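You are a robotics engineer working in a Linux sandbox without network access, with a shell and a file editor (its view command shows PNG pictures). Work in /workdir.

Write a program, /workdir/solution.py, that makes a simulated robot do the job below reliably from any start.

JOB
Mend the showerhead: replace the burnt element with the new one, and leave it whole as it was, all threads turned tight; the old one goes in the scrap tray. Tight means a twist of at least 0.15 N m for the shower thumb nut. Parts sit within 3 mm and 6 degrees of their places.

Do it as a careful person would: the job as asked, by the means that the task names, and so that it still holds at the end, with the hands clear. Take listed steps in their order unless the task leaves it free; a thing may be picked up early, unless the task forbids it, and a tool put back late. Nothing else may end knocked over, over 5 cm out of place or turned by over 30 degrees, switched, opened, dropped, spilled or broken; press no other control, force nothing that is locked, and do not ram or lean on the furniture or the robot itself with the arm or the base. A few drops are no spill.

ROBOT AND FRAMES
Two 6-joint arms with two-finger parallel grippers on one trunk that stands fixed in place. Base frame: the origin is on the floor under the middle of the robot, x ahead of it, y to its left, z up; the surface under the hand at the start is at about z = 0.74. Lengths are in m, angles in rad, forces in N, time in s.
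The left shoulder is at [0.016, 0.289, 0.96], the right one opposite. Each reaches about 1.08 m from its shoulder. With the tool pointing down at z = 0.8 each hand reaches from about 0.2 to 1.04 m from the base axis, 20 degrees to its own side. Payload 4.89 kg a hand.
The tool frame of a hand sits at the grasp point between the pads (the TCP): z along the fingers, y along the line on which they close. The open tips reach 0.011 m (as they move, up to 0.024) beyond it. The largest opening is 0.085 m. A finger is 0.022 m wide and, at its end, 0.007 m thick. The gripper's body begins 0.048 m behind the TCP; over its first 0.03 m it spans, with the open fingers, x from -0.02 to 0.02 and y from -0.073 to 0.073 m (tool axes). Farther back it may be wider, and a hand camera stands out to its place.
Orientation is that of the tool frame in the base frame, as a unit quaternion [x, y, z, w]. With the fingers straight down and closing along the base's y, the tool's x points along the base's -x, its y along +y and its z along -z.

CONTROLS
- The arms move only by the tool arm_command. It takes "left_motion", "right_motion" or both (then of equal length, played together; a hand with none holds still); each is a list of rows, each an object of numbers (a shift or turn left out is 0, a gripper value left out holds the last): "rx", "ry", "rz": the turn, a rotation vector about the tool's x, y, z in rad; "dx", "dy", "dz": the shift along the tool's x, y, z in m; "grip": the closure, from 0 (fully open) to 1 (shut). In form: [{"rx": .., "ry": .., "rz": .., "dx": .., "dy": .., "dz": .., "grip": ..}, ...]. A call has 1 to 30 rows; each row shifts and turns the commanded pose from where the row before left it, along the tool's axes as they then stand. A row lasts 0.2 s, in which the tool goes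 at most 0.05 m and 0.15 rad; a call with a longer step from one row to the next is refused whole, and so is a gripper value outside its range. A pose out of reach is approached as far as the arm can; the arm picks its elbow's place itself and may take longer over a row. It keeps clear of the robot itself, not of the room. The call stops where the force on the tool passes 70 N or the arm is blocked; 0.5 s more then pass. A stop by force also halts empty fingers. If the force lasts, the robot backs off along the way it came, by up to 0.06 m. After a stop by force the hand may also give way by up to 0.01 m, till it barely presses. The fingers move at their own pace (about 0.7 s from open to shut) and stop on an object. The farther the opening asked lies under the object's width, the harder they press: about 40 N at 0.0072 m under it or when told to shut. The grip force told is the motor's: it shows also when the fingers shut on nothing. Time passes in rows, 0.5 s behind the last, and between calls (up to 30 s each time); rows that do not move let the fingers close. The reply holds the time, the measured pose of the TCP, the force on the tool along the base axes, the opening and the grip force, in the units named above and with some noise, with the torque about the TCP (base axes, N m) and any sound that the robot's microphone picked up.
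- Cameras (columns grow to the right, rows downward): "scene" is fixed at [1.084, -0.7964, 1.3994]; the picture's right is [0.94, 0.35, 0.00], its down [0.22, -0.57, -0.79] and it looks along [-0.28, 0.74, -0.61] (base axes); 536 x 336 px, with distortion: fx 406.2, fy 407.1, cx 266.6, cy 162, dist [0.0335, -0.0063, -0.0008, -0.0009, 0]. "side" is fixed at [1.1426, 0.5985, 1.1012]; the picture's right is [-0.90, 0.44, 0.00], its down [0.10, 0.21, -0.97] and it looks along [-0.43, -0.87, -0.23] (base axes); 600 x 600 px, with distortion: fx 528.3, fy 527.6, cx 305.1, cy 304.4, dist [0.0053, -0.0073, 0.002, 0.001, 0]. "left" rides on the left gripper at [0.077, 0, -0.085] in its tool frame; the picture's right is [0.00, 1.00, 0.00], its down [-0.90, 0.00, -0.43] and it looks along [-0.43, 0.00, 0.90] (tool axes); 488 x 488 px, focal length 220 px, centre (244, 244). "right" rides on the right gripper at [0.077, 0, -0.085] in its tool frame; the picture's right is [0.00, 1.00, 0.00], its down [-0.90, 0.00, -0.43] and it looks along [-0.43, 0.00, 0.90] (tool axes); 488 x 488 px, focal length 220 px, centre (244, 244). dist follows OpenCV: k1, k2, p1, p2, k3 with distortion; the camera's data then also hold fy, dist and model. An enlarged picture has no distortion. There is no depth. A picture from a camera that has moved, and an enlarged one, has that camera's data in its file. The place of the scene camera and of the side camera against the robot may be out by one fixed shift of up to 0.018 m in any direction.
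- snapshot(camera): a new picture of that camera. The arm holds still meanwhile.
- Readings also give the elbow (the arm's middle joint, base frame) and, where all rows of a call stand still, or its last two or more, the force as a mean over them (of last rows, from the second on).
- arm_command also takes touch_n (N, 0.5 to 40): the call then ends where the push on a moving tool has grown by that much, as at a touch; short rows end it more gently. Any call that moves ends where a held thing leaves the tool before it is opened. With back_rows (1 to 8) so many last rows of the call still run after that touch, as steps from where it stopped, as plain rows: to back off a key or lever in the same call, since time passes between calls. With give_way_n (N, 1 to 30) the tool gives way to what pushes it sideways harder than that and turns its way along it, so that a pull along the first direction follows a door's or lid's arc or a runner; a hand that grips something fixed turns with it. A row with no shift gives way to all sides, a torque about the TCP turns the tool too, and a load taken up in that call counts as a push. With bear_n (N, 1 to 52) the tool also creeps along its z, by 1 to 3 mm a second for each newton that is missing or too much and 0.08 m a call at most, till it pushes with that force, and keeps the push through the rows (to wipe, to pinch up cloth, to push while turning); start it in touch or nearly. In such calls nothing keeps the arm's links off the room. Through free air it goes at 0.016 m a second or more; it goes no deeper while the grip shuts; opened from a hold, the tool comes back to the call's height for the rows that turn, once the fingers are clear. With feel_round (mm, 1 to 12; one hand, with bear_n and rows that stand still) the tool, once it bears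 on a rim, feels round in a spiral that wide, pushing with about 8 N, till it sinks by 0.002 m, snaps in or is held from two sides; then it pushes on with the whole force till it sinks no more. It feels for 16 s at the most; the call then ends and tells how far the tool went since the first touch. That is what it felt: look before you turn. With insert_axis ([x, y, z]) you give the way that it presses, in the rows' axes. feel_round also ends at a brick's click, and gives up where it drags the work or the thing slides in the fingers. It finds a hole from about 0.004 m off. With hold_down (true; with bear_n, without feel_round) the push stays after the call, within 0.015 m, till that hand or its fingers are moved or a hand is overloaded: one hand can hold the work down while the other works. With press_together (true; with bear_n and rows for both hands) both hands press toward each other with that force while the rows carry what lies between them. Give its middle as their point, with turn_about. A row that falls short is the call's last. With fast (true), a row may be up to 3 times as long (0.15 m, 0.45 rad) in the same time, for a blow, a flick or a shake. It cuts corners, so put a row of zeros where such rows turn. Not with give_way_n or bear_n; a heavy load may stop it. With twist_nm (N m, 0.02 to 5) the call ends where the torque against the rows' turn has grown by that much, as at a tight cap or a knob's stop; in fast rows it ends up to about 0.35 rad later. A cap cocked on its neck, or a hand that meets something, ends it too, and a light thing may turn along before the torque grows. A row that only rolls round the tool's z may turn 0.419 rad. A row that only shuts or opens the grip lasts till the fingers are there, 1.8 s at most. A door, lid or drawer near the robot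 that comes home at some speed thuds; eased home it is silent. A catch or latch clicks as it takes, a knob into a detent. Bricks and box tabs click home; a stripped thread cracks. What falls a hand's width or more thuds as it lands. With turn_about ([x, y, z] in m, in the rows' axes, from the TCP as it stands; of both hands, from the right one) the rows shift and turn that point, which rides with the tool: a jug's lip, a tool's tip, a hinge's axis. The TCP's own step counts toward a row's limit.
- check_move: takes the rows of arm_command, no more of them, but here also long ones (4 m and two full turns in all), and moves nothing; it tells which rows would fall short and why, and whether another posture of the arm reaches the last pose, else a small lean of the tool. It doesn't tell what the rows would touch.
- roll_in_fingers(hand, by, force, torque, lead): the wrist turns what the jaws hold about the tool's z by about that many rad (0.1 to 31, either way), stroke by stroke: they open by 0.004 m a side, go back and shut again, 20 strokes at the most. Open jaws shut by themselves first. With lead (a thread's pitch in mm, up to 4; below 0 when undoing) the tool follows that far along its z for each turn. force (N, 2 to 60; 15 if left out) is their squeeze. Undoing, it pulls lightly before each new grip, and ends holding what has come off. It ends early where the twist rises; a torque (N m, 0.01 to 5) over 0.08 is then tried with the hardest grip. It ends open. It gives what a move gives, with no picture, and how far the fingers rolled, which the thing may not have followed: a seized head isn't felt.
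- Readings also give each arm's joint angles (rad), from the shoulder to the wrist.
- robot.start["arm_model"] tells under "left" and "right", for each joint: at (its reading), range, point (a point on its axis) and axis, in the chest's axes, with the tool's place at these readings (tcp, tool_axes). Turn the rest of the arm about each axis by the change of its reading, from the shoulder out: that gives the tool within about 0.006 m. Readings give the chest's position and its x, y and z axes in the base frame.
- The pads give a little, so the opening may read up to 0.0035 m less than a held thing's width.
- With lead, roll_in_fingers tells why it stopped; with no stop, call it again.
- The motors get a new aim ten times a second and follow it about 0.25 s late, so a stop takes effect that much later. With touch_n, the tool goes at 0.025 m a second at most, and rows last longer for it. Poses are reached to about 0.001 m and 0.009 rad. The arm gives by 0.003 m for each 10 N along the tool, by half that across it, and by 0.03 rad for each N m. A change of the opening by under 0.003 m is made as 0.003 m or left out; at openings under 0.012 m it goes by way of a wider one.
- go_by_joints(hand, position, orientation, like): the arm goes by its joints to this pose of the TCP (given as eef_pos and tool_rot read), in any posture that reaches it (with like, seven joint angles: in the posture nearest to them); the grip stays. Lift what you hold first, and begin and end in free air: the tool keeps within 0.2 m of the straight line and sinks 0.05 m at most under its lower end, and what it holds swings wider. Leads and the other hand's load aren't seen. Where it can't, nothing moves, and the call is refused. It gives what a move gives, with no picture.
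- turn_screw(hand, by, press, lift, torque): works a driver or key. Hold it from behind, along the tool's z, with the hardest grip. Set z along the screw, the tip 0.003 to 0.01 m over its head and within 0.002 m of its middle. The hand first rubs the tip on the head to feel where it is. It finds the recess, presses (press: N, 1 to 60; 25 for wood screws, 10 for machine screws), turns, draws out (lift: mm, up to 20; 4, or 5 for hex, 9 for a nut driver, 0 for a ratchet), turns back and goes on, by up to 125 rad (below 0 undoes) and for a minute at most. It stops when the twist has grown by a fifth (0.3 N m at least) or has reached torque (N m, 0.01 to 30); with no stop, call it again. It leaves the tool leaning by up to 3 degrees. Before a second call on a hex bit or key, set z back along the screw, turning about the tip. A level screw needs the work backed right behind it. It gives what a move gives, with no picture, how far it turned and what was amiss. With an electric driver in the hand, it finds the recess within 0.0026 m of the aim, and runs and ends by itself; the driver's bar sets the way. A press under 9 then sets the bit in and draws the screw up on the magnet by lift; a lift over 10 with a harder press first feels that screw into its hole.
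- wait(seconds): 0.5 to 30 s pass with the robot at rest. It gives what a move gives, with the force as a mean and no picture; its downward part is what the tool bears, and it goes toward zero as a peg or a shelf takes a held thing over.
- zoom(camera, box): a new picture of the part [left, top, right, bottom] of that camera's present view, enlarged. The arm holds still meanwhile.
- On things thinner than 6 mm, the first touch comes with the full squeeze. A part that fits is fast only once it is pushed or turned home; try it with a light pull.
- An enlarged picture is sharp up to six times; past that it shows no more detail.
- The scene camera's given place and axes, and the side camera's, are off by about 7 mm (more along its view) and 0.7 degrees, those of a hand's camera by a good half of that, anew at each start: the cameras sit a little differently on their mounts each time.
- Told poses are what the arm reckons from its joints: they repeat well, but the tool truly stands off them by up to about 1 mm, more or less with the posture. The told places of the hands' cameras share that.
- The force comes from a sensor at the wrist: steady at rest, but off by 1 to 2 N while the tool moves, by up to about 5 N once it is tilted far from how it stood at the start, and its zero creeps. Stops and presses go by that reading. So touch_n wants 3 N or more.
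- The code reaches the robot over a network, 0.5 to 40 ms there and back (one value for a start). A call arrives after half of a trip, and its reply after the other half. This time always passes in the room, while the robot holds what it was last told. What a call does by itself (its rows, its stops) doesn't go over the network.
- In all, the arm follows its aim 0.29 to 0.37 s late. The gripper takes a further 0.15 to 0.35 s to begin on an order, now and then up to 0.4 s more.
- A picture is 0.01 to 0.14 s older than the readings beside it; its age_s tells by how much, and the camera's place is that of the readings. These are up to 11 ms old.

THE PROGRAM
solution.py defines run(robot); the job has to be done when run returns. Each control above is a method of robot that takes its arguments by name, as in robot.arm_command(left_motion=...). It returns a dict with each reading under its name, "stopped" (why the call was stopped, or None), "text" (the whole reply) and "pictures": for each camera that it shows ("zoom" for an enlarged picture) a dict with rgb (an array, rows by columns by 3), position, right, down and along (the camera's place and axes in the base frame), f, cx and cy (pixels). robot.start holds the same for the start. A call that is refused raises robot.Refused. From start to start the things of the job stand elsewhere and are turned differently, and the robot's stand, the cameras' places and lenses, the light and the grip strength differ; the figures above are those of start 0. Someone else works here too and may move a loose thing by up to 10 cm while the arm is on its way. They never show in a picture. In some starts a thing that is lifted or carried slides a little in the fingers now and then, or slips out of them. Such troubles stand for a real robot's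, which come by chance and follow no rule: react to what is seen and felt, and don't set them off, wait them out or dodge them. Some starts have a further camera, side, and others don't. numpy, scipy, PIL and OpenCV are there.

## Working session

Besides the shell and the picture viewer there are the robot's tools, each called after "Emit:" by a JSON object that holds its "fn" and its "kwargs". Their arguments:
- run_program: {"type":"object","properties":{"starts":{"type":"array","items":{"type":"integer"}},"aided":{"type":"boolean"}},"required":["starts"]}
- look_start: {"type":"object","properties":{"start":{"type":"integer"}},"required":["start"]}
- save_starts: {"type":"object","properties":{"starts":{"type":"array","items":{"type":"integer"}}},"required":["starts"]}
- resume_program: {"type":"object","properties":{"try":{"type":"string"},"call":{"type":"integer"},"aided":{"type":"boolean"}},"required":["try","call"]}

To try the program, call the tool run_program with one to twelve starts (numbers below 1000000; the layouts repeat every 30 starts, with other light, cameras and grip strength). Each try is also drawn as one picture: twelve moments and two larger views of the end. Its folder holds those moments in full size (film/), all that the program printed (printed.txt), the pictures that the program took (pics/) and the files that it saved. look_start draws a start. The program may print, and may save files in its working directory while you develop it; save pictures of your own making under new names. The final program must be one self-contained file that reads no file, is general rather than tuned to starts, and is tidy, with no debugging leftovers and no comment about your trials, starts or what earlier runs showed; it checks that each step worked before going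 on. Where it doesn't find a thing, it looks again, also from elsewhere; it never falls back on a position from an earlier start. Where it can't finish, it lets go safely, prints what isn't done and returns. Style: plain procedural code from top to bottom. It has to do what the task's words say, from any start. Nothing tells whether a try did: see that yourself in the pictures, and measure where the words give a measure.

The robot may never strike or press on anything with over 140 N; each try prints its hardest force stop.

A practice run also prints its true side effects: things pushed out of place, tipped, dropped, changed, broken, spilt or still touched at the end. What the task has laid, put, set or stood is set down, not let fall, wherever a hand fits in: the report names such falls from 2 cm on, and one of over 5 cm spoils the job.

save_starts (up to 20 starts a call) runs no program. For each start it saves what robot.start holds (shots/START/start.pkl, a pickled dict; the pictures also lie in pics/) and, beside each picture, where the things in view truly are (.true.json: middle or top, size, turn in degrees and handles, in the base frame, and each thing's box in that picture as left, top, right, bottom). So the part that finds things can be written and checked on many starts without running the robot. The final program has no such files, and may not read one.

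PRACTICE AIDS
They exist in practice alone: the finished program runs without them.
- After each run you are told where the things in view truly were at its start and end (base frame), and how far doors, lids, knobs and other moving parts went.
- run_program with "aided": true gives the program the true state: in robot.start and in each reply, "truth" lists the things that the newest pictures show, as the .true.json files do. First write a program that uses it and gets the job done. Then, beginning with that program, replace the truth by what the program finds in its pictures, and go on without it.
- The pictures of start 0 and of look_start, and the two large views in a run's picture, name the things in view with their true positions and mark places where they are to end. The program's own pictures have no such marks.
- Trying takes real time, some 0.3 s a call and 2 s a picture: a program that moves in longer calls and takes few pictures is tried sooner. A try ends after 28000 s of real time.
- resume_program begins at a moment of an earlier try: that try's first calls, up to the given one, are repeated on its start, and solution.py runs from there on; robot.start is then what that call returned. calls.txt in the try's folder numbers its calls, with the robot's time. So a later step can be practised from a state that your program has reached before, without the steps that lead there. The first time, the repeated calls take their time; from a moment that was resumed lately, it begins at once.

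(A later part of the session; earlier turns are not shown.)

View /workdir/m.png

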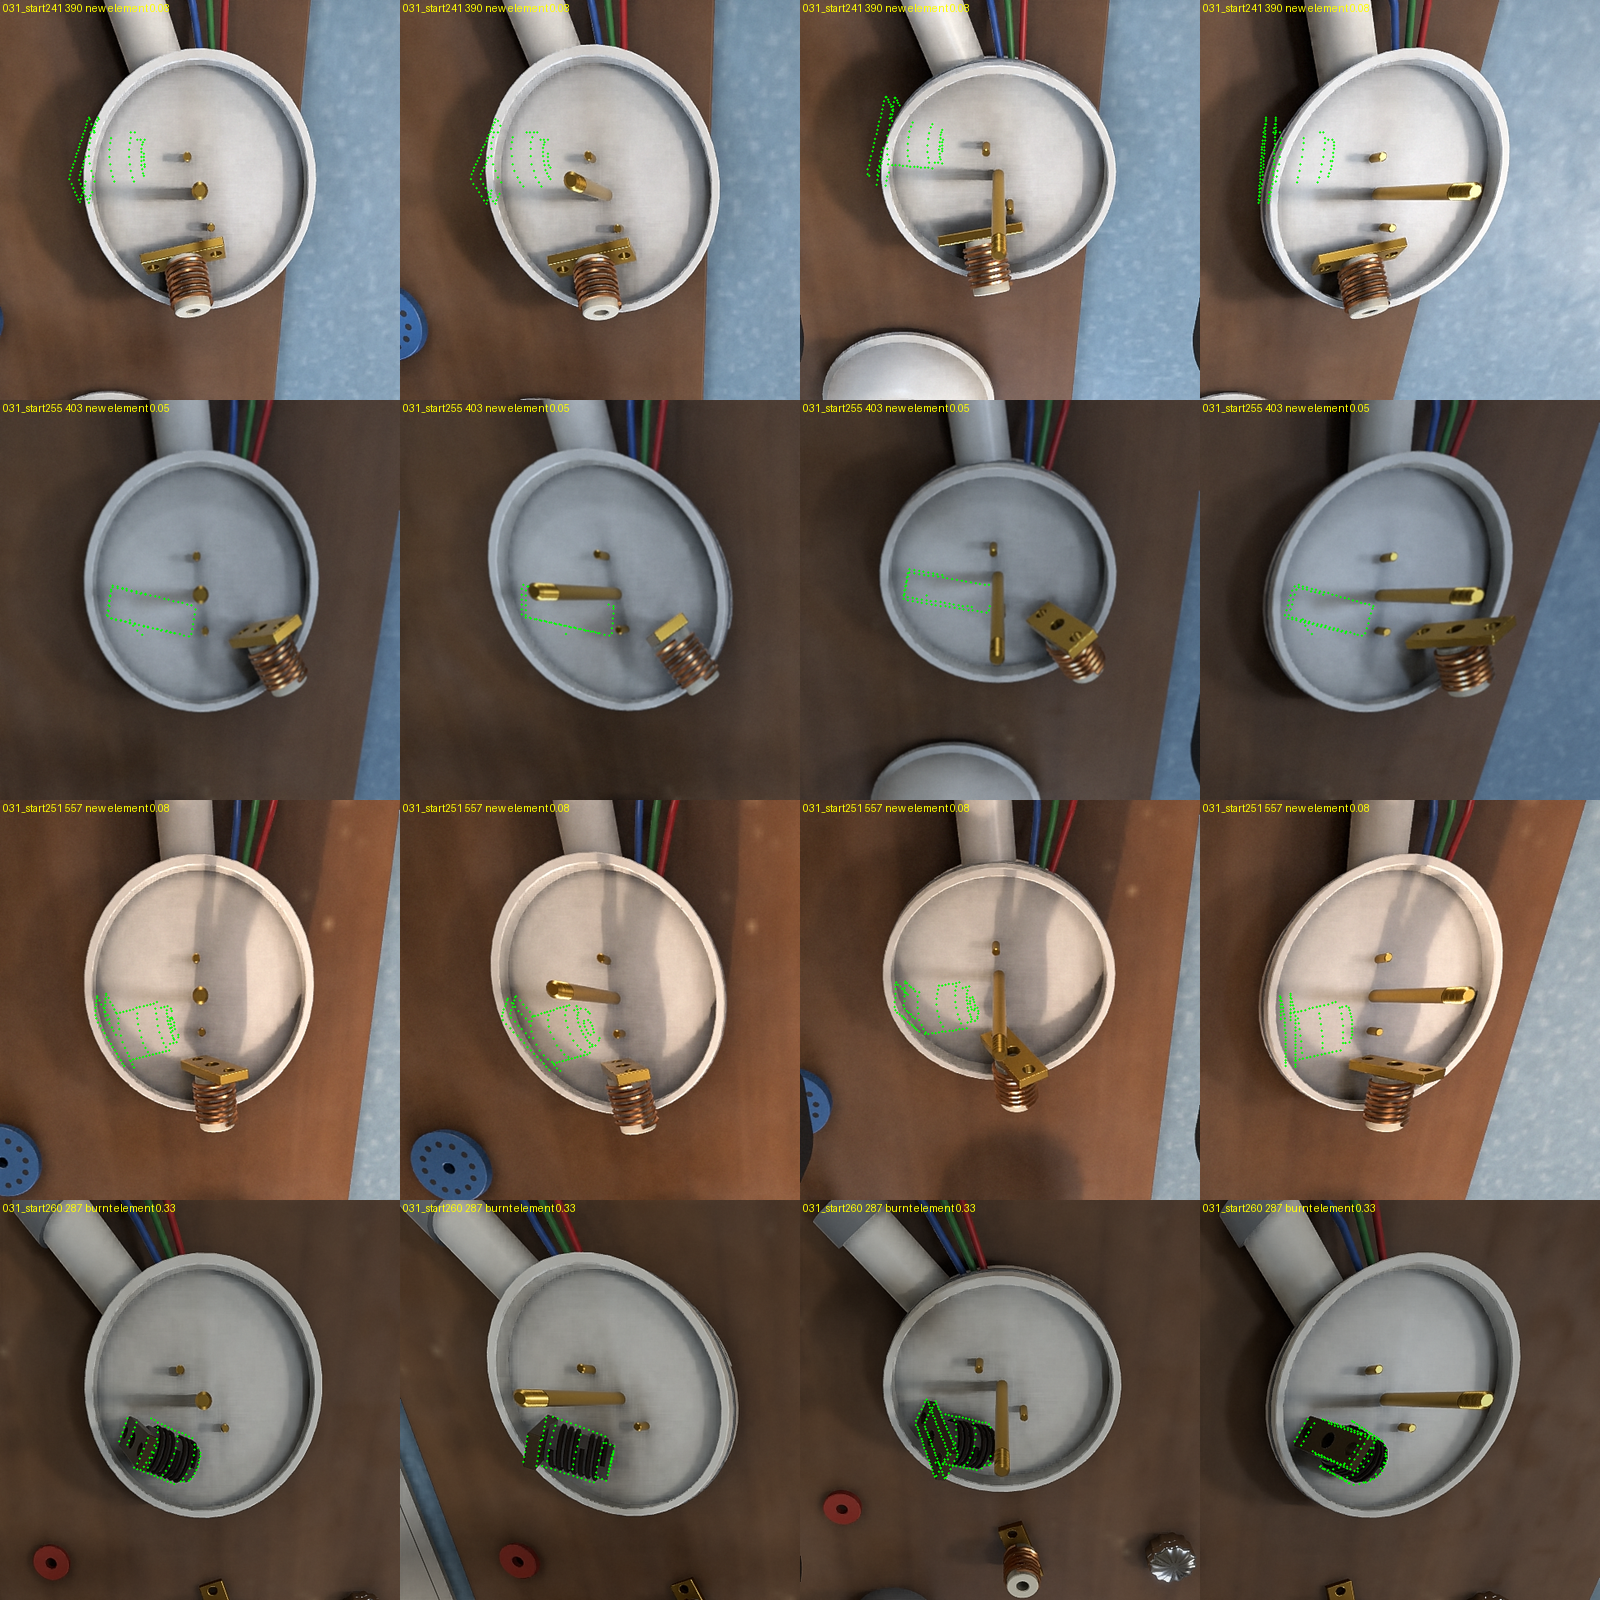

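```bash
cd /workdir && wc -l src/*.py && cat dev/build.sh && diff -rq src /tmp/src_v031
```

```text
  177 src/a_head.py
  337 src/b_see.py
   71 src/c_top.py
  164 src/d_move.py
  234 src/e_find.py
  263 src/f_hand.py
  222 src/g_steps.py
 1468 total
#!/bin/bash
# build.sh [dev] [extra.py]: src/*.py (+ logging wrapper) -> solution.py
cd /workdir; cat src/*.py > solution.py
if [ "$1" = dev ]; then cat dev/wrap.py >> solution.py; shift; for f in "$@"; do cat $f >> solution.py; done; fi
python3 -m py_compile solution.py && wc -l solution.py
```

```bash
cd /workdir && cat src/a_head.py src/b_see.py
```

```text
"""Mend the showerhead: take it apart, swap the element, build it up again, scrap the old one.

From the bottom, the rod in the body carries: element, heating chamber, water spreader, spray
rose, sealing washer and thumb nut.  The right hand does the repair; it presses on the nut while
turning it, which keeps the body from turning along.  The left hand takes the burnt element to
the scrap tray if that is too far for the right one.  Lengths are in m and angles in rad.
"""
import cv2
import numpy as np
from scipy.optimize import least_squares
from scipy.spatial import KDTree
from scipy.spatial.transform import Rotation


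class Trouble(Exception):
    """A step went wrong; it may be tried again."""


# ---------------------------------------------------------------- the kit and the robot

def ring(radius, z, count=60, x=0.0, lobes=0.0):
    """Points and tangents of a level circle; lobes is the depth of twelve grip flutes."""
    a = np.arange(count) * 2 * np.pi / count
    r, slope = radius + lobes * np.cos(12 * a), -12 * lobes * np.sin(12 * a)
    c, s = np.cos(a), np.sin(a)
    tangents = np.c_[slope * c - r * s, slope * s + r * c, 0 * a]
    return np.c_[x + r * c, r * s, z + 0 * a, tangents / np.linalg.norm(tangents, axis=1, keepdims=True)]


def rectangle(half_x, half_y, z):
    """Points and tangents of a level rectangle."""
    rows = []
    for side in (-1, 1):
        rows += [(x, side * half_y, z, 1, 0, 0) for x in np.arange(0.0006 - half_x, half_x, 0.0008)]
        rows += [(side * half_x, y, z, 0, 1, 0) for y in np.arange(0.0006 - half_y, half_y, 0.0008)]
    return np.array(rows)


# A shape stands on its origin, its foot.
#   seat    the height of its foot over the board when it is fitted
#   width   its size between the pads
#   tips    how far over its foot the finger tips take it
#   play    how far it may tilt and still slide down the rod
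#   drop    how far over its seat it may come to a stop and still be let go
#   rings   edges that look the same however it is turned
#   keys    edges that repeat every `period`
#   sides   edges that help when it has fallen over
#   falls   tilt and twist of further ways in which it may come to lie
#   mark    radius and height of a pattern that tells one end from the other
#   solid   cylinders (radius, bottom, top) that hide what is behind them
#   sure    the share of its edges that a picture must confirm
ELEMENT = dict(
    radius=0.023, height=0.033, seat=0.030, width=0.0225, tips=0.016, play=0.05, period=np.pi,
    falls=np.radians([(60, 90), (90, -45), (90, 45), (90, 90), (110, 90), (130, 0), (180, 0)]).tolist(),
    rings=np.r_[ring(0.009, 0.033), ring(0.0040, 0.033, 30)],
    keys=np.r_[rectangle(0.022, 0.0075, 0.005), ring(0.0034, 0.005, 24, 0.017), ring(0.0034, 0.005, 24, -0.017)],
    sides=np.concatenate([rectangle(0.022, 0.0075, z)[::3] for z in (0.0, 0.005)]
                         + [ring(0.012, z, 24) for z in (0.0075, 0.018, 0.028)]),
    solid=[(0.012, 0.005, 0.029), (0.009, 0.029, 0.033)])
SHAPES = {
    'new element': ELEMENT,
    'burnt element': ELEMENT,
    'chamber': dict(
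        radius=0.0285, height=0.040, seat=0.030, width=0.057, tips=0.024, play=0.06, mark=(0.004, 0.040),
        rings=np.r_[ring(0.0281, 0.040, 90), ring(0.0285, 0.0, 90), ring(0.004, 0.040, 30)],
        solid=[(0.0285, 0.0, 0.040)]),
    'spreader': dict(
        radius=0.024, height=0.008, seat=0.070, width=0.047, tips=0.0015, play=0.1, mark=(0.0175, 0.008), sure=0.62,
        rings=np.r_[ring(0.024, 0.008, 90), ring(0.024, 0.0, 90), ring(0.0041, 0.008, 30)],
        solid=[(0.024, 0.0, 0.008)]),
    'rose': dict(
        radius=0.058, height=0.064, seat=0.034, width=0.028, tips=0.0525, play=0.04,
        rings=np.r_[ring(0.058, 0.0, 90), ring(0.048, 0.051, 90), ring(0.014, 0.064, 40), ring(0.004, 0.064, 20)],
        solid=[(0.058, 0.0, 0.012), (0.052, 0.012, 0.03), (0.048, 0.03, 0.051), (0.014, 0.051, 0.064)]),
    'washer': dict(
        radius=0.0115, height=0.005, seat=0.098, width=0.023, tips=0.001, play=0.25, drop=0.011, sure=0.7,
        rings=np.r_[ring(0.0115, 0.005), ring(0.0115, 0.0), ring(0.0042, 0.005, 30)],
        solid=[(0.0115, 0.0, 0.005)]),
    'nut': dict(
        radius=0.015, height=0.016, seat=0.103, width=0.030, tips=0.002, play=0.11, mark=(0.0035, 0.0),
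        period=np.pi / 6,
        rings=np.r_[ring(0.0138, 0.0147), ring(0.0142, 0.0013)],
        keys=np.r_[ring(0.0138, 0.0147, 144, lobes=0.0006), ring(0.0142, 0.0013, 144, lobes=0.0006)],
        sides=np.array([(x, y, z, 0, 0, 1) for x, y in ring(0.014, 0.0, 30)[:, :2] for z in (0.004, 0.007, 0.01)]),
        solid=[(0.0137, 0.001, 0.0146)]),
    'body': dict(
        radius=0.058, height=0.1087, seat=0.0, period=np.pi,
        rings=np.r_[ring(0.0582, 0.040, 120), ring(0.0542, 0.040, 120), ring(0.002, 0.1087, 24)],
        keys=np.r_[ring(0.0018, 0.041, 16, 0.017), ring(0.0018, 0.041, 16, -0.017)],
        solid=[(0.058, 0.0, 0.03), (0.003, 0.03, 0.1087)]),
}
CORES = {name: np.concatenate([ring(share * radius, z, 12)[:, :3] for radius, bottom, top in shape['solid']
                               for z in np.linspace(bottom, top, 5)[1:-1] for share in (0.5, 0.85)])
         for name, shape in SHAPES.items()}                        # points inside each part
COVERS = ['chamber', 'spreader', 'rose', 'washer', 'nut']          # what sits over the element
HOLE_RINGS = ((0.021, 16), (0.028, 24), (0.035, 24), (0.042, 32))  # the rose's spray holes
HOLES = np.concatenate([ring(r, 0.051, n)[:, :3] for r, n in HOLE_RINGS])
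TRAY_SIZE, TRAY_FLOOR, TRAY_RIM, BODY_RIM = (0.09, 0.11), 0.004, 0.022, 0.04
THREAD, LEAD = 0.005, 0.001 / (2 * np.pi)     # the length of the nut's thread, and its advance per rad
TIGHT = 0.27                                  # N m, with a margin over the 0.15 that is asked
PUSH = 9.0                                    # N on the nut; its friction keeps the body from turning
NUDGES = ((0.0014, 0.0, -0.05), (-0.0014, 0.0, 0.05), (0.0007, 0.0012, -0.1), (-0.0007, -0.0012, 0.1),
          (-0.0007, 0.0012, -0.05), (0.0007, -0.0012, 0.05), (0.0, 0.0, 0.0))     # x, y and yaw for a part that catches
BOARD_LEVEL = 0.748                           # roughly; it is measured by touch

BASES = {'left': np.array([0.06, 0.42]), 'right': np.array([0.06, -0.42])}
RESTS = {'left': [0.5, 0.45, 1.12, 0.0, 0.0], 'right': [0.5, -0.45, 1.12, 0.0, 0.0]}
REACH = 0.875                                 # from an arm's base, with the tool pointing down
STRETCH = 0.8                                 # from the shoulder to the wrist, with the elbow a little bent
SIDEWAYS = -np.pi / 2                         # the working yaw; it keeps the camera off the leaflet
SWING = 2.8                                   # how far the wrist rolls either way from its middle
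LEANS = (-0.55, 1.3)                          # how far the tool leans near the board; the camera is low at the first
GIVE = 0.0005                                 # how far the aim must sink for each newton of push
LOOKOUTS = ((0.76, -0.15), (0.76, -0.4), (0.7, 0.0))     # from where the right camera sees the board
UP = np.array([0.0, 0.0, 1.0])

# How far a fit may stray from its first guess: three shifts and three turns.
STANDING = np.array([0.02, 0.02, 1e-5, 1e-5, 1e-5, 0.3])
IN_HAND = np.array([0.005, 0.005, 0.003, 0.1, 0.1, 0.3])
LOOSELY = np.array([0.02, 0.02, 0.004, 0.02, 0.02, 0.3])


def spin(yaw):
    return Rotation.from_euler('z', yaw).as_matrix()


def yaw_of(axes):
    return np.arctan2(axes[1, 0], axes[0, 0])


def wrapped(angle, period):
    return (angle + period / 2) % period - period / 2


def middle_of(name, foot, axes):
    return foot + axes[:, 2] * SHAPES[name]['height'] / 2


def depth_of(name, axes):
    """How far a part so turned reaches below its middle."""
    shape = SHAPES[name]
    return shape['solid'][0][0] * np.hypot(*axes[:2, 2]) + shape['height'] / 2 * abs(axes[2, 2])


def span_from(hand, place):
    return np.linalg.norm(place[..., :2] - BASES[hand], axis=-1)


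def middle_yaw(hand, place):
    """The tool's yaw at which the wrist is in the middle of its range when the hand is over a place."""
    x, y = place[:2] - BASES[hand]
    return np.arctan2(y, x) + np.arcsin(0.134 / np.hypot(x, y)) * np.sign(BASES[hand][1])


def arm_line(hand, tcp, tool):
    """Points along the arm from its elbow to its wrist for a pose of the tool, and how far it is stretched."""
    shoulder, wrist = np.r_[BASES[hand], 0.96], tcp - 0.242 * tool[:, 2]
    ahead, aside, _ = spin(middle_yaw(hand, wrist)).T
    link = np.cross(aside, tool[:, 2])
    joint = wrist + 0.1 * link / np.linalg.norm(link)
    out, up = (joint - shoulder) @ ahead, joint[2] - shoulder[2]
    stretch = np.hypot(out, up)
    slope = np.arctan2(up, out) + np.arccos(min((stretch ** 2 + 0.425 ** 2 - 0.392 ** 2) / (0.85 * stretch), 1))
    elbow = shoulder + 0.425 * (np.cos(slope) * ahead + np.sin(slope) * UP)
    corner = shoulder + out * ahead + up * UP
    return np.r_[np.linspace(elbow, corner, 8), np.linspace(corner, joint, 3)[1:], [wrist]], stretch


def in_reach(name, place, margin=0.0):
    """Whether the hands that have to take a part can do so at this place."""
    hands = BASES if name == 'burnt element' else ['right']
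    return np.all([span_from(hand, place) < REACH - margin for hand in hands], 0)


def tip_reach(gap):
    """How far the finger tips stand beyond the TCP at this opening."""
    return np.sqrt(0.057 ** 2 - (gap / 2 - 0.005) ** 2) - 0.0325


# ---------------------------------------------------------------- measuring in a picture

def make_view(picture, fix, blockers=()):
    """A picture with its camera's corrected place; blockers tell which points lie in the hand."""
    axes = np.stack([picture[k] for k in ('right', 'down', 'along')], 1)
    return dict(picture=picture, rgb=picture['rgb'].astype(np.float32), blockers=list(blockers),
                eye=picture['position'] + axes @ fix[:3], axes=axes @ Rotation.from_rotvec(fix[3:]).as_matrix(),
                f=picture['f'], centre=np.array([picture['cx'], picture['cy']]))


def project(view, points):
    local = (points - view['eye']) @ view['axes']
    return local[..., :2] / np.maximum(local[..., 2:], 1e-3) * view['f'] + view['centre']


def sample(image, pixels):
    """The image at a two-dimensional array of pixel places; zero outside it."""
    return cv2.remap(image, pixels.astype(np.float32), None, cv2.INTER_LINEAR)


def solid_blocker(name, foot, axes, margin):
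    def inside(points):
        local = (points - foot) @ axes
        r, z = np.hypot(local[..., 0], local[..., 1]), local[..., 2]
        hit = np.zeros(r.shape, bool)
        for radius, bottom, top in SHAPES[name]['solid']:
            hit |= (r < radius + margin) & (z > bottom - margin) & (z < top + margin)
        return hit
    return inside


def finger_blocker(tcp, tool, gap):
    def inside(points):
        x, y, z = np.moveaxis(np.abs((points - tcp) @ tool + [0, 0, 1]), -1, 0)
        outer = gap / 2 + np.where(z < 1.008, 0.04, 0.011)
        return (x < 0.014) & (y > gap / 2 - 0.001) & (y < outer) & (z < 1.001 + tip_reach(gap))
    return inside


def in_sight(view, points, blockers):
    """Which of the points the camera sees past these blockers."""
    sight = points[:, None] + (view['eye'] - points)[:, None] * np.linspace(0.006, 0.8, 70)[:, None]
    return ~np.any([inside(sight) for inside in blockers], (0, 2))


def facing_edges(view, name, edges, foot, axes):
    """Those edges of a shape that face the camera, their normals in the picture, and which of them nothing hides."""
    points = edges[:, :3] @ axes.T + foot
    pixels = project(view, points)
    tangents = project(view, points + 0.0002 * edges[:, 3:] @ axes.T) - pixels
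    lengths = np.linalg.norm(tangents, axis=1) + 1e-9
    normals = tangents[:, ::-1] * [1, -1] / lengths[:, None]
    facing = (lengths > lengths.max() / 2) & in_sight(view, points, [solid_blocker(name, foot, axes, -0.0003)])
    framed = ((pixels > 5) & (pixels < np.array(view['rgb'].shape[1::-1]) - 6)).all(1)
    return edges[facing, :3], normals[facing], framed[facing] & in_sight(view, points[facing], view['blockers'])


def visible_edges(view, name, edges, foot, axes):
    points, normals, seen = facing_edges(view, name, edges, foot, axes)
    return points[seen], normals[seen]


def edge_strength(view, pixels, normals):
    """How steeply the picture changes across and along these normals at these pixel places."""
    if 'slopes' not in view:
        image = cv2.GaussianBlur(np.log(view['rgb'] + 30), (0, 0), 1.8)
        gy, gx = np.gradient(image, axis=(0, 1))
        view['slopes'] = np.stack([(gx * gx).mean(2), (gx * gy).mean(2), (gy * gy).mean(2)], -1)
    xx, xy, yy = np.moveaxis(sample(view['slopes'], pixels), -1, 0)
    nx, ny = normals[..., 0], normals[..., 1]
    across = np.maximum(xx * nx * nx + 2 * xy * nx * ny + yy * ny * ny, 0)
    return np.sqrt(across), np.sqrt(np.maximum(xx + yy - across, 0))


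def edge_score(view, pixels, normals, weights=None):
    """For each row of pixel places, how well the picture has edges there with these normals."""
    across, along = edge_strength(view, pixels, normals)
    return np.average((across - 1.5 * along) / (np.hypot(across, along) + 0.02), -1, weights)


def moved(foot, axes, change):
    return foot + change[:3], Rotation.from_rotvec(change[3:]).as_matrix() @ axes


def robust(misses):
    """Misses in pixels, with the large ones softened, weighted like a dozen independent ones."""
    return np.sign(misses) * np.sqrt(np.log1p((misses / 0.8) ** 2) * 12 / max(len(misses), 12))


def refine(view, name, edges, foot, axes, slack):
    """Pull a shape onto the nearest edges.  Gives its pose and the share of its edges that were met."""
    image = cv2.GaussianBlur(np.log(view['rgb'] + 30), (0, 0), 0.9)
    change = np.zeros(6)
    for width in (4.0, 3.0, 2.0):
        pose = moved(foot, axes, change)
        points, normals = visible_edges(view, name, edges, *pose)
        if len(points) < 20:
            return foot, axes, 0.0
        pixels = project(view, points @ pose[1].T + pose[0])
        steps = np.arange(-2 * width, 2 * width + 0.1, 0.25)
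        line = sample(image, pixels[:, None] + normals[:, None] * steps[:, None])
        slope = np.linalg.norm(line[:, 4:] - line[:, :-4], axis=2)
        peak = np.where((slope[:, 1:-1] >= slope[:, :-2]) & (slope[:, 1:-1] >= slope[:, 2:]), slope[:, 1:-1], 0)
        best = (np.sqrt(peak) * np.exp(-(steps[3:-3] / width) ** 2 / 2)).argmax(1)
        target = pixels + normals * steps[3:-3][best, None]
        strong = peak[np.arange(len(best)), best] > 0.025

        def misses(change):
            place, turn = moved(foot, axes, change)
            return ((project(view, points @ turn.T + place) - target) * normals).sum(1)

        change = least_squares(lambda x: np.r_[robust(misses(x)[strong]), x / slack], change,
                               x_scale=slack, max_nfev=12).x
    across, along = edge_strength(view, target[None], normals)
    near = np.abs(misses(change)) < 0.0004 * view['f'] / np.linalg.norm(foot - view['eye'])
    return (*moved(foot, axes, change), np.mean(strong & near & (across > 2.5 * along)))


def best_turn(view, name, foot, axes):
    """The turn about its own axis at which a shape's keys meet the picture best."""
    shape, found = SHAPES[name], [(-1.0, 0.0)]
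    for yaw in np.arange(-shape['period'] / 2, shape['period'] / 2, 0.035):
        turn = axes @ spin(yaw)
        points, normals = visible_edges(view, name, shape['keys'], foot, turn)
        if len(points) >= 12:
            score = edge_score(view, project(view, points @ turn.T + foot)[None], normals)[0]
            found.append((score * np.sqrt(len(points)), yaw))
    return axes @ spin(max(found)[1])


def best_shifts(view, name, edges, foot, axes, span, count):
    """The level shifts of up to span at which these edges meet the picture best."""
    points, normals = visible_edges(view, name, edges, foot, axes)
    if len(points) < 20:
        return []
    steps = np.arange(-span, span, max(2 * np.linalg.norm(foot - view['eye']) / view['f'], span / 45))
    shifts = np.stack(np.meshgrid(steps, steps, [0.0]), -1).reshape(-1, 3)
    score = edge_score(view, project(view, points @ axes.T + foot + shifts[:, None]), normals)
    grid = score.reshape(len(steps), -1).astype(np.float32)
    peaks = np.flatnonzero(grid == cv2.dilate(grid, np.ones((5, 5))))
    return shifts[peaks[np.argsort(-score[peaks])[:count]]]


def fit_outline(view, name, foot, axes, span, slack):
    """Pose of a shape near the given one, and the share of its edges that the picture confirms."""
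    shape, found = SHAPES[name], [(foot, axes, 0.0)]
    for lift in np.unique((np.arange(-3, 3.1, 1.5) * slack[2]).round(3)):
        for shift in best_shifts(view, name, shape['rings'], foot + lift * UP, axes, span, 3):
            place, turn, share = refine(view, name, shape['rings'], foot + lift * UP + shift, axes, slack)
            if 'keys' in shape:
                turn = best_turn(view, name, place, turn)
                edges = shape['keys'] if name == 'nut' else np.r_[shape['rings'], shape['keys']]
                place, turn, share = refine(view, name, edges, place, turn, slack)
            found.append((place, turn, share - 0.06 * (lift != 0)))
    return max(found, key=lambda fit: fit[2])


def outline(view, name, foot, axes):
    """The facing edges of a part in any pose, with the lines along which its sides turn away."""
    shape, (x, y, _) = SHAPES[name], (view['eye'] - foot) @ axes
    edges = [shape['rings'][::2], shape.get('sides', np.zeros((0, 6)))]
    for radius, bottom, top in shape['solid']:
        for side in (-1, 1) if np.hypot(x, y) > 1.2 * radius else ():
            a = np.arctan2(y, x) + side * np.arccos(radius / np.hypot(x, y))
            edges.append([(radius * np.cos(a), radius * np.sin(a), z, 0, 0, 1)
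                          for z in np.arange(bottom, top, shape['radius'] / 12)])
    return facing_edges(view, name, np.concatenate(edges), foot, axes)


def shrunk(view, point, pixel):
    """The view with pixels of at least that size at a point."""
    scale = min(np.linalg.norm(view['eye'] - point) / view['f'] / pixel, 1.0)
    small = dict(view, rgb=cv2.resize(view['rgb'], None, fx=scale, fy=scale, interpolation=cv2.INTER_AREA),
                 f=view['f'] * scale, centre=(view['centre'] + 0.5) * scale - 0.5)
    small.pop('slopes', None)
    return small


def tints(view):
    """A picture's colours, with their brightness counting little."""
    shade = np.log(cv2.GaussianBlur(view['rgb'], (0, 0), 1.5) + 20)
    return shade - 0.9 * shade.mean(2, keepdims=True)


def palette(view, name, foot, axes):
    """The colours inside a part's outline."""
    return sample(tints(view), project(view, CORES[name] @ axes.T + foot)[None])[0]


def alike(colours, others):
    """Which of these colours are among the others."""
    return KDTree(others).query(colours, distance_upper_bound=0.08)[0] < 0.08


def best_pose(views, name, middle, axes, shifts, turns=np.zeros((1, 3))):
    """Of these changes to a part's pose, the one whose edges and colours suit best: its score, middle and axes."""
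    half, score = SHAPES[name]['height'] / 2 * UP, 0.0
    turned = Rotation.from_rotvec(turns).as_matrix() @ axes

    def pixels_of(view, points):
        return project(view, (points - half) @ turned.transpose(0, 2, 1) + (middle + shifts)[:, None])

    for view in views:
        points, normals, seen = outline(view, name, middle - axes @ half, axes)
        if seen.sum() >= 15:
            points, normals = points[seen], normals[seen]
            rarity = 1 / (((normals @ normals.T) ** 8).mean(1) + 0.05)      # all directions count alike
            edges = edge_score(view, pixels_of(view, points), normals, rarity) * seen.mean()
            colour = sample(view['alike'], pixels_of(view, CORES[name][::5])).mean(-1)
            score = score + edges * (0.2 + 0.8 * colour) / len(views)
    best = np.argmax(score)
    return np.max(score), middle + shifts[best], turned[best % len(turns)]


def fit_anyhow(views, name, place, span, colours):
    """Foot, axes and score of a part of these colours that lies in any way at a place, or on something there.

    The first view, from above, gives guesses; the others tell their heights and choose among them."""
    shape, eye = SHAPES[name], views[0]['eye']
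    pixel = shape['radius'] / 24
    coarse, fine = ([shrunk(view, place + 0.03 * UP, size) for view in views] for size in (pixel, pixel / 2))
    for view in coarse + fine:
        view['alike'] = cv2.blur(alike(tints(view), colours).astype(np.float32), (3, 3))
    steps = np.arange(-span, span, 2 * pixel)
    level_shifts = np.stack(np.meshgrid(steps, steps, [0.0]), -1).reshape(-1, 3)
    guesses = []
    for tilt, twist in [(tilt, 0.0) for tilt in np.arange(0, 1.6, np.pi / 16)] + shape.get('falls', []):
        count = 32 if shape is ELEMENT else int(32 * np.sin(tilt)) + 1
        for heading in np.linspace(0, 2 * np.pi, count, endpoint=False):
            axes = spin(heading) @ Rotation.from_euler('x', tilt).as_matrix() @ spin(twist)
            for lift in (0.0, 0.04, 0.08):
                middle = place + (eye - place) * (lift + depth_of(name, axes)) / (eye - place)[2]
                _, middle, _ = best_pose(coarse[:1], name, middle, axes, level_shifts)
                rises = np.arange(-0.02 if lift else -0.01, 0.03, 3 * pixel)[:, None]
                guesses.append(best_pose(coarse, name, middle, axes, rises * (eye - middle) / (eye - middle)[2]))
    chance = np.random.default_rng(0)
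    slides = np.linspace(-7, 7, 29) * pixel    # along its axis, where like edges follow one another
    for count, size in ((24, 1.5), (16, 1.5), (12, 1.0), (8, 0.9), (6, 0.7), (4, 0.5), (4, 0.3), (2, 0.2)):
        shifts = chance.normal(0, size * pixel, (470, 3)) * [1, 1, 2]
        turns = np.r_[chance.normal(0, size * 0.06, shifts.shape), np.zeros((len(slides), 3))]
        guesses = [best_pose(fine if size < 1 else coarse, name, middle, axes,
                             np.r_[shifts, np.outer(slides, axes[:, 2])], turns)
                   for _, middle, axes in sorted(guesses, key=lambda guess: -guess[0])[:count]]
    score, middle, axes = max(guesses, key=lambda guess: guess[0])
    return middle - axes[:, 2] * shape['height'] / 2, axes, score


def mark_strength(view, name, foot, axes):
    """How squarely the camera faces a part's marked end, and how much pattern it sees at the mark."""
    radius, z = SHAPES[name]['mark']
    points = np.array([ring(radius + off, z, 96)[:, :3] for off in (-0.0007, 0.0, 0.0007)]) @ axes.T + foot
    sight = view['eye'] - points.mean((0, 1))
    view = shrunk(view, foot, 0.00025)
    shade = np.log(view['rgb'] + 30)
    pattern = np.abs(cv2.GaussianBlur(shade, (0, 0), 1.0) - cv2.GaussianBlur(shade, (0, 0), 4.0)).mean(2)
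    return sight @ axes[:, 2] / np.linalg.norm(sight) * (1 if z else -1), sample(pattern, project(view, points)).mean()


def right_way_round(views, name, foot, axes):
    """Of the two poses that give a part the same outline, the one that agrees with its mark."""
    poses = [(foot, axes), (foot + axes[:, 2] * SHAPES[name]['height'], axes * [1, -1, -1])]
    if 'mark' not in SHAPES[name]:
        return poses[0]
    _, strength, k = max((*mark_strength(view, name, *poses[k]), k) for view in views for k in (0, 1))
    return poses[k if strength > 0.035 else 1 - k]


def dark_dots(view):
    grey = cv2.GaussianBlur(view['rgb'].mean(2), (0, 0), 0.7)
    ground = cv2.morphologyEx(grey, cv2.MORPH_CLOSE, cv2.getStructuringElement(cv2.MORPH_ELLIPSE, (17, 17)))
    dark = 1 - grey / (ground + 1)
    _, _, boxes, middles = cv2.connectedComponentsWithStats(((dark > 0.25) & (ground > 40)).astype(np.uint8))
    w, h, area = boxes[:, 2:].T
    return middles[(area >= 6) & (area <= 170) & (np.maximum(w, h) < 1.8 * np.minimum(w, h)) & (area > 0.6 * w * h)]


def fit_rose(view, foot, axes, span, slack):
    """Pose of the rose from its spray holes, the share of them found, and the pairs (hole, pixel)."""
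    dots = dark_dots(view)
    if len(dots) < 20:
        return foot, axes, 0.0, None
    steps = np.arange(-span, span, 0.0008)
    shifts = np.stack(np.meshgrid(steps, steps), -1).reshape(-1, 2)
    eye = (view['eye'] - foot) @ axes - HOLES[0, 2] * UP
    rays = np.c_[(dots - view['centre']) / view['f'], np.ones(len(dots))] @ view['axes'].T @ axes
    best = (-1.0, None)
    for lift in np.unique((np.arange(-3, 3.1, 0.5) * slack[2]).round(3)):
        flat = eye[:2] + rays[:, :2] * (lift - eye[2]) / rays[:, 2:]
        middles = shifts + (eye[:2] - shifts) * lift / eye[2]
        radii = np.linalg.norm(flat - middles[:, None], axis=2)
        off = np.abs(radii[..., None] - [r for r, _ in HOLE_RINGS]).min(2)
        votes = np.exp(-(off / 0.0007) ** 2).sum(1)
        if votes.max() > best[0]:
            best = (votes.max(), foot + axes @ np.r_[middles[votes.argmax()], lift])

    def pairs(place, turn, within):
        gaps = np.linalg.norm(project(view, HOLES @ turn.T + place)[:, None] - dots, axis=2)
        near = gaps.min(1) < within * view['f'] / np.linalg.norm(place - view['eye'])
        return HOLES[near], dots[gaps.argmin(1)[near]], near.sum() - 0.02 * gaps.min(1)[near].sum()

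    foot = best[1]
    axes = max((axes @ spin(yaw) for yaw in np.arange(-np.pi / 8, np.pi / 8, 0.015)),
               key=lambda turn: pairs(foot, turn, 0.0015)[2])
    change = np.zeros(6)
    for within in (0.0025, 0.0015, 0.0006):
        holes, pixels, _ = pairs(*moved(foot, axes, change), within)

        def misses(change):
            place, turn = moved(foot, axes, change)
            return np.r_[3 * robust((project(view, holes @ turn.T + place) - pixels).ravel()), change / slack]

        change = least_squares(misses, change, x_scale=slack).x
    return (*moved(foot, axes, change), len(holes) / len(HOLES), (holes, pixels))


def rod_tip(view, body):
    """The foot of the brass rod, from its end that stands out of the rose, or None."""
    steps = np.arange(-0.006, 0.006, 0.0001)
    points = body + np.stack(np.meshgrid(steps, steps, [0.105]), -1)[:, :, 0]
    shade = np.log(sample(cv2.GaussianBlur(view['rgb'], (0, 0), 1.0), project(view, points)) + 20)
    yellow = shade[..., 1] - shade[..., 2]
    brass = yellow > np.percentile(yellow, (30, 90)).mean()
    return np.r_[points[brass].mean(0)[:2], body[2]] if points[brass].std(0).max() < 0.0023 else None


def camera_fix(sightings, foot, axes):
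    """The hand camera's error on its mount, from pictures of the resting rose at several wrist angles."""
    def misses(x):
        turn, place = spin(x[8]) @ axes, foot + [x[6], x[7], 0]
        off = [(project(make_view(picture, x[:6]), holes @ turn.T + place) - pixels).ravel()
               for picture, holes, pixels in sightings]
        return np.concatenate(off + [x[:3] / 0.008, x[3:6] / 0.012])

    result = least_squares(misses, np.zeros(9), x_scale=1e-3)
    return result.x[:6], foot + [*result.x[6:8], 0], np.sqrt(np.mean(result.fun ** 2))
```

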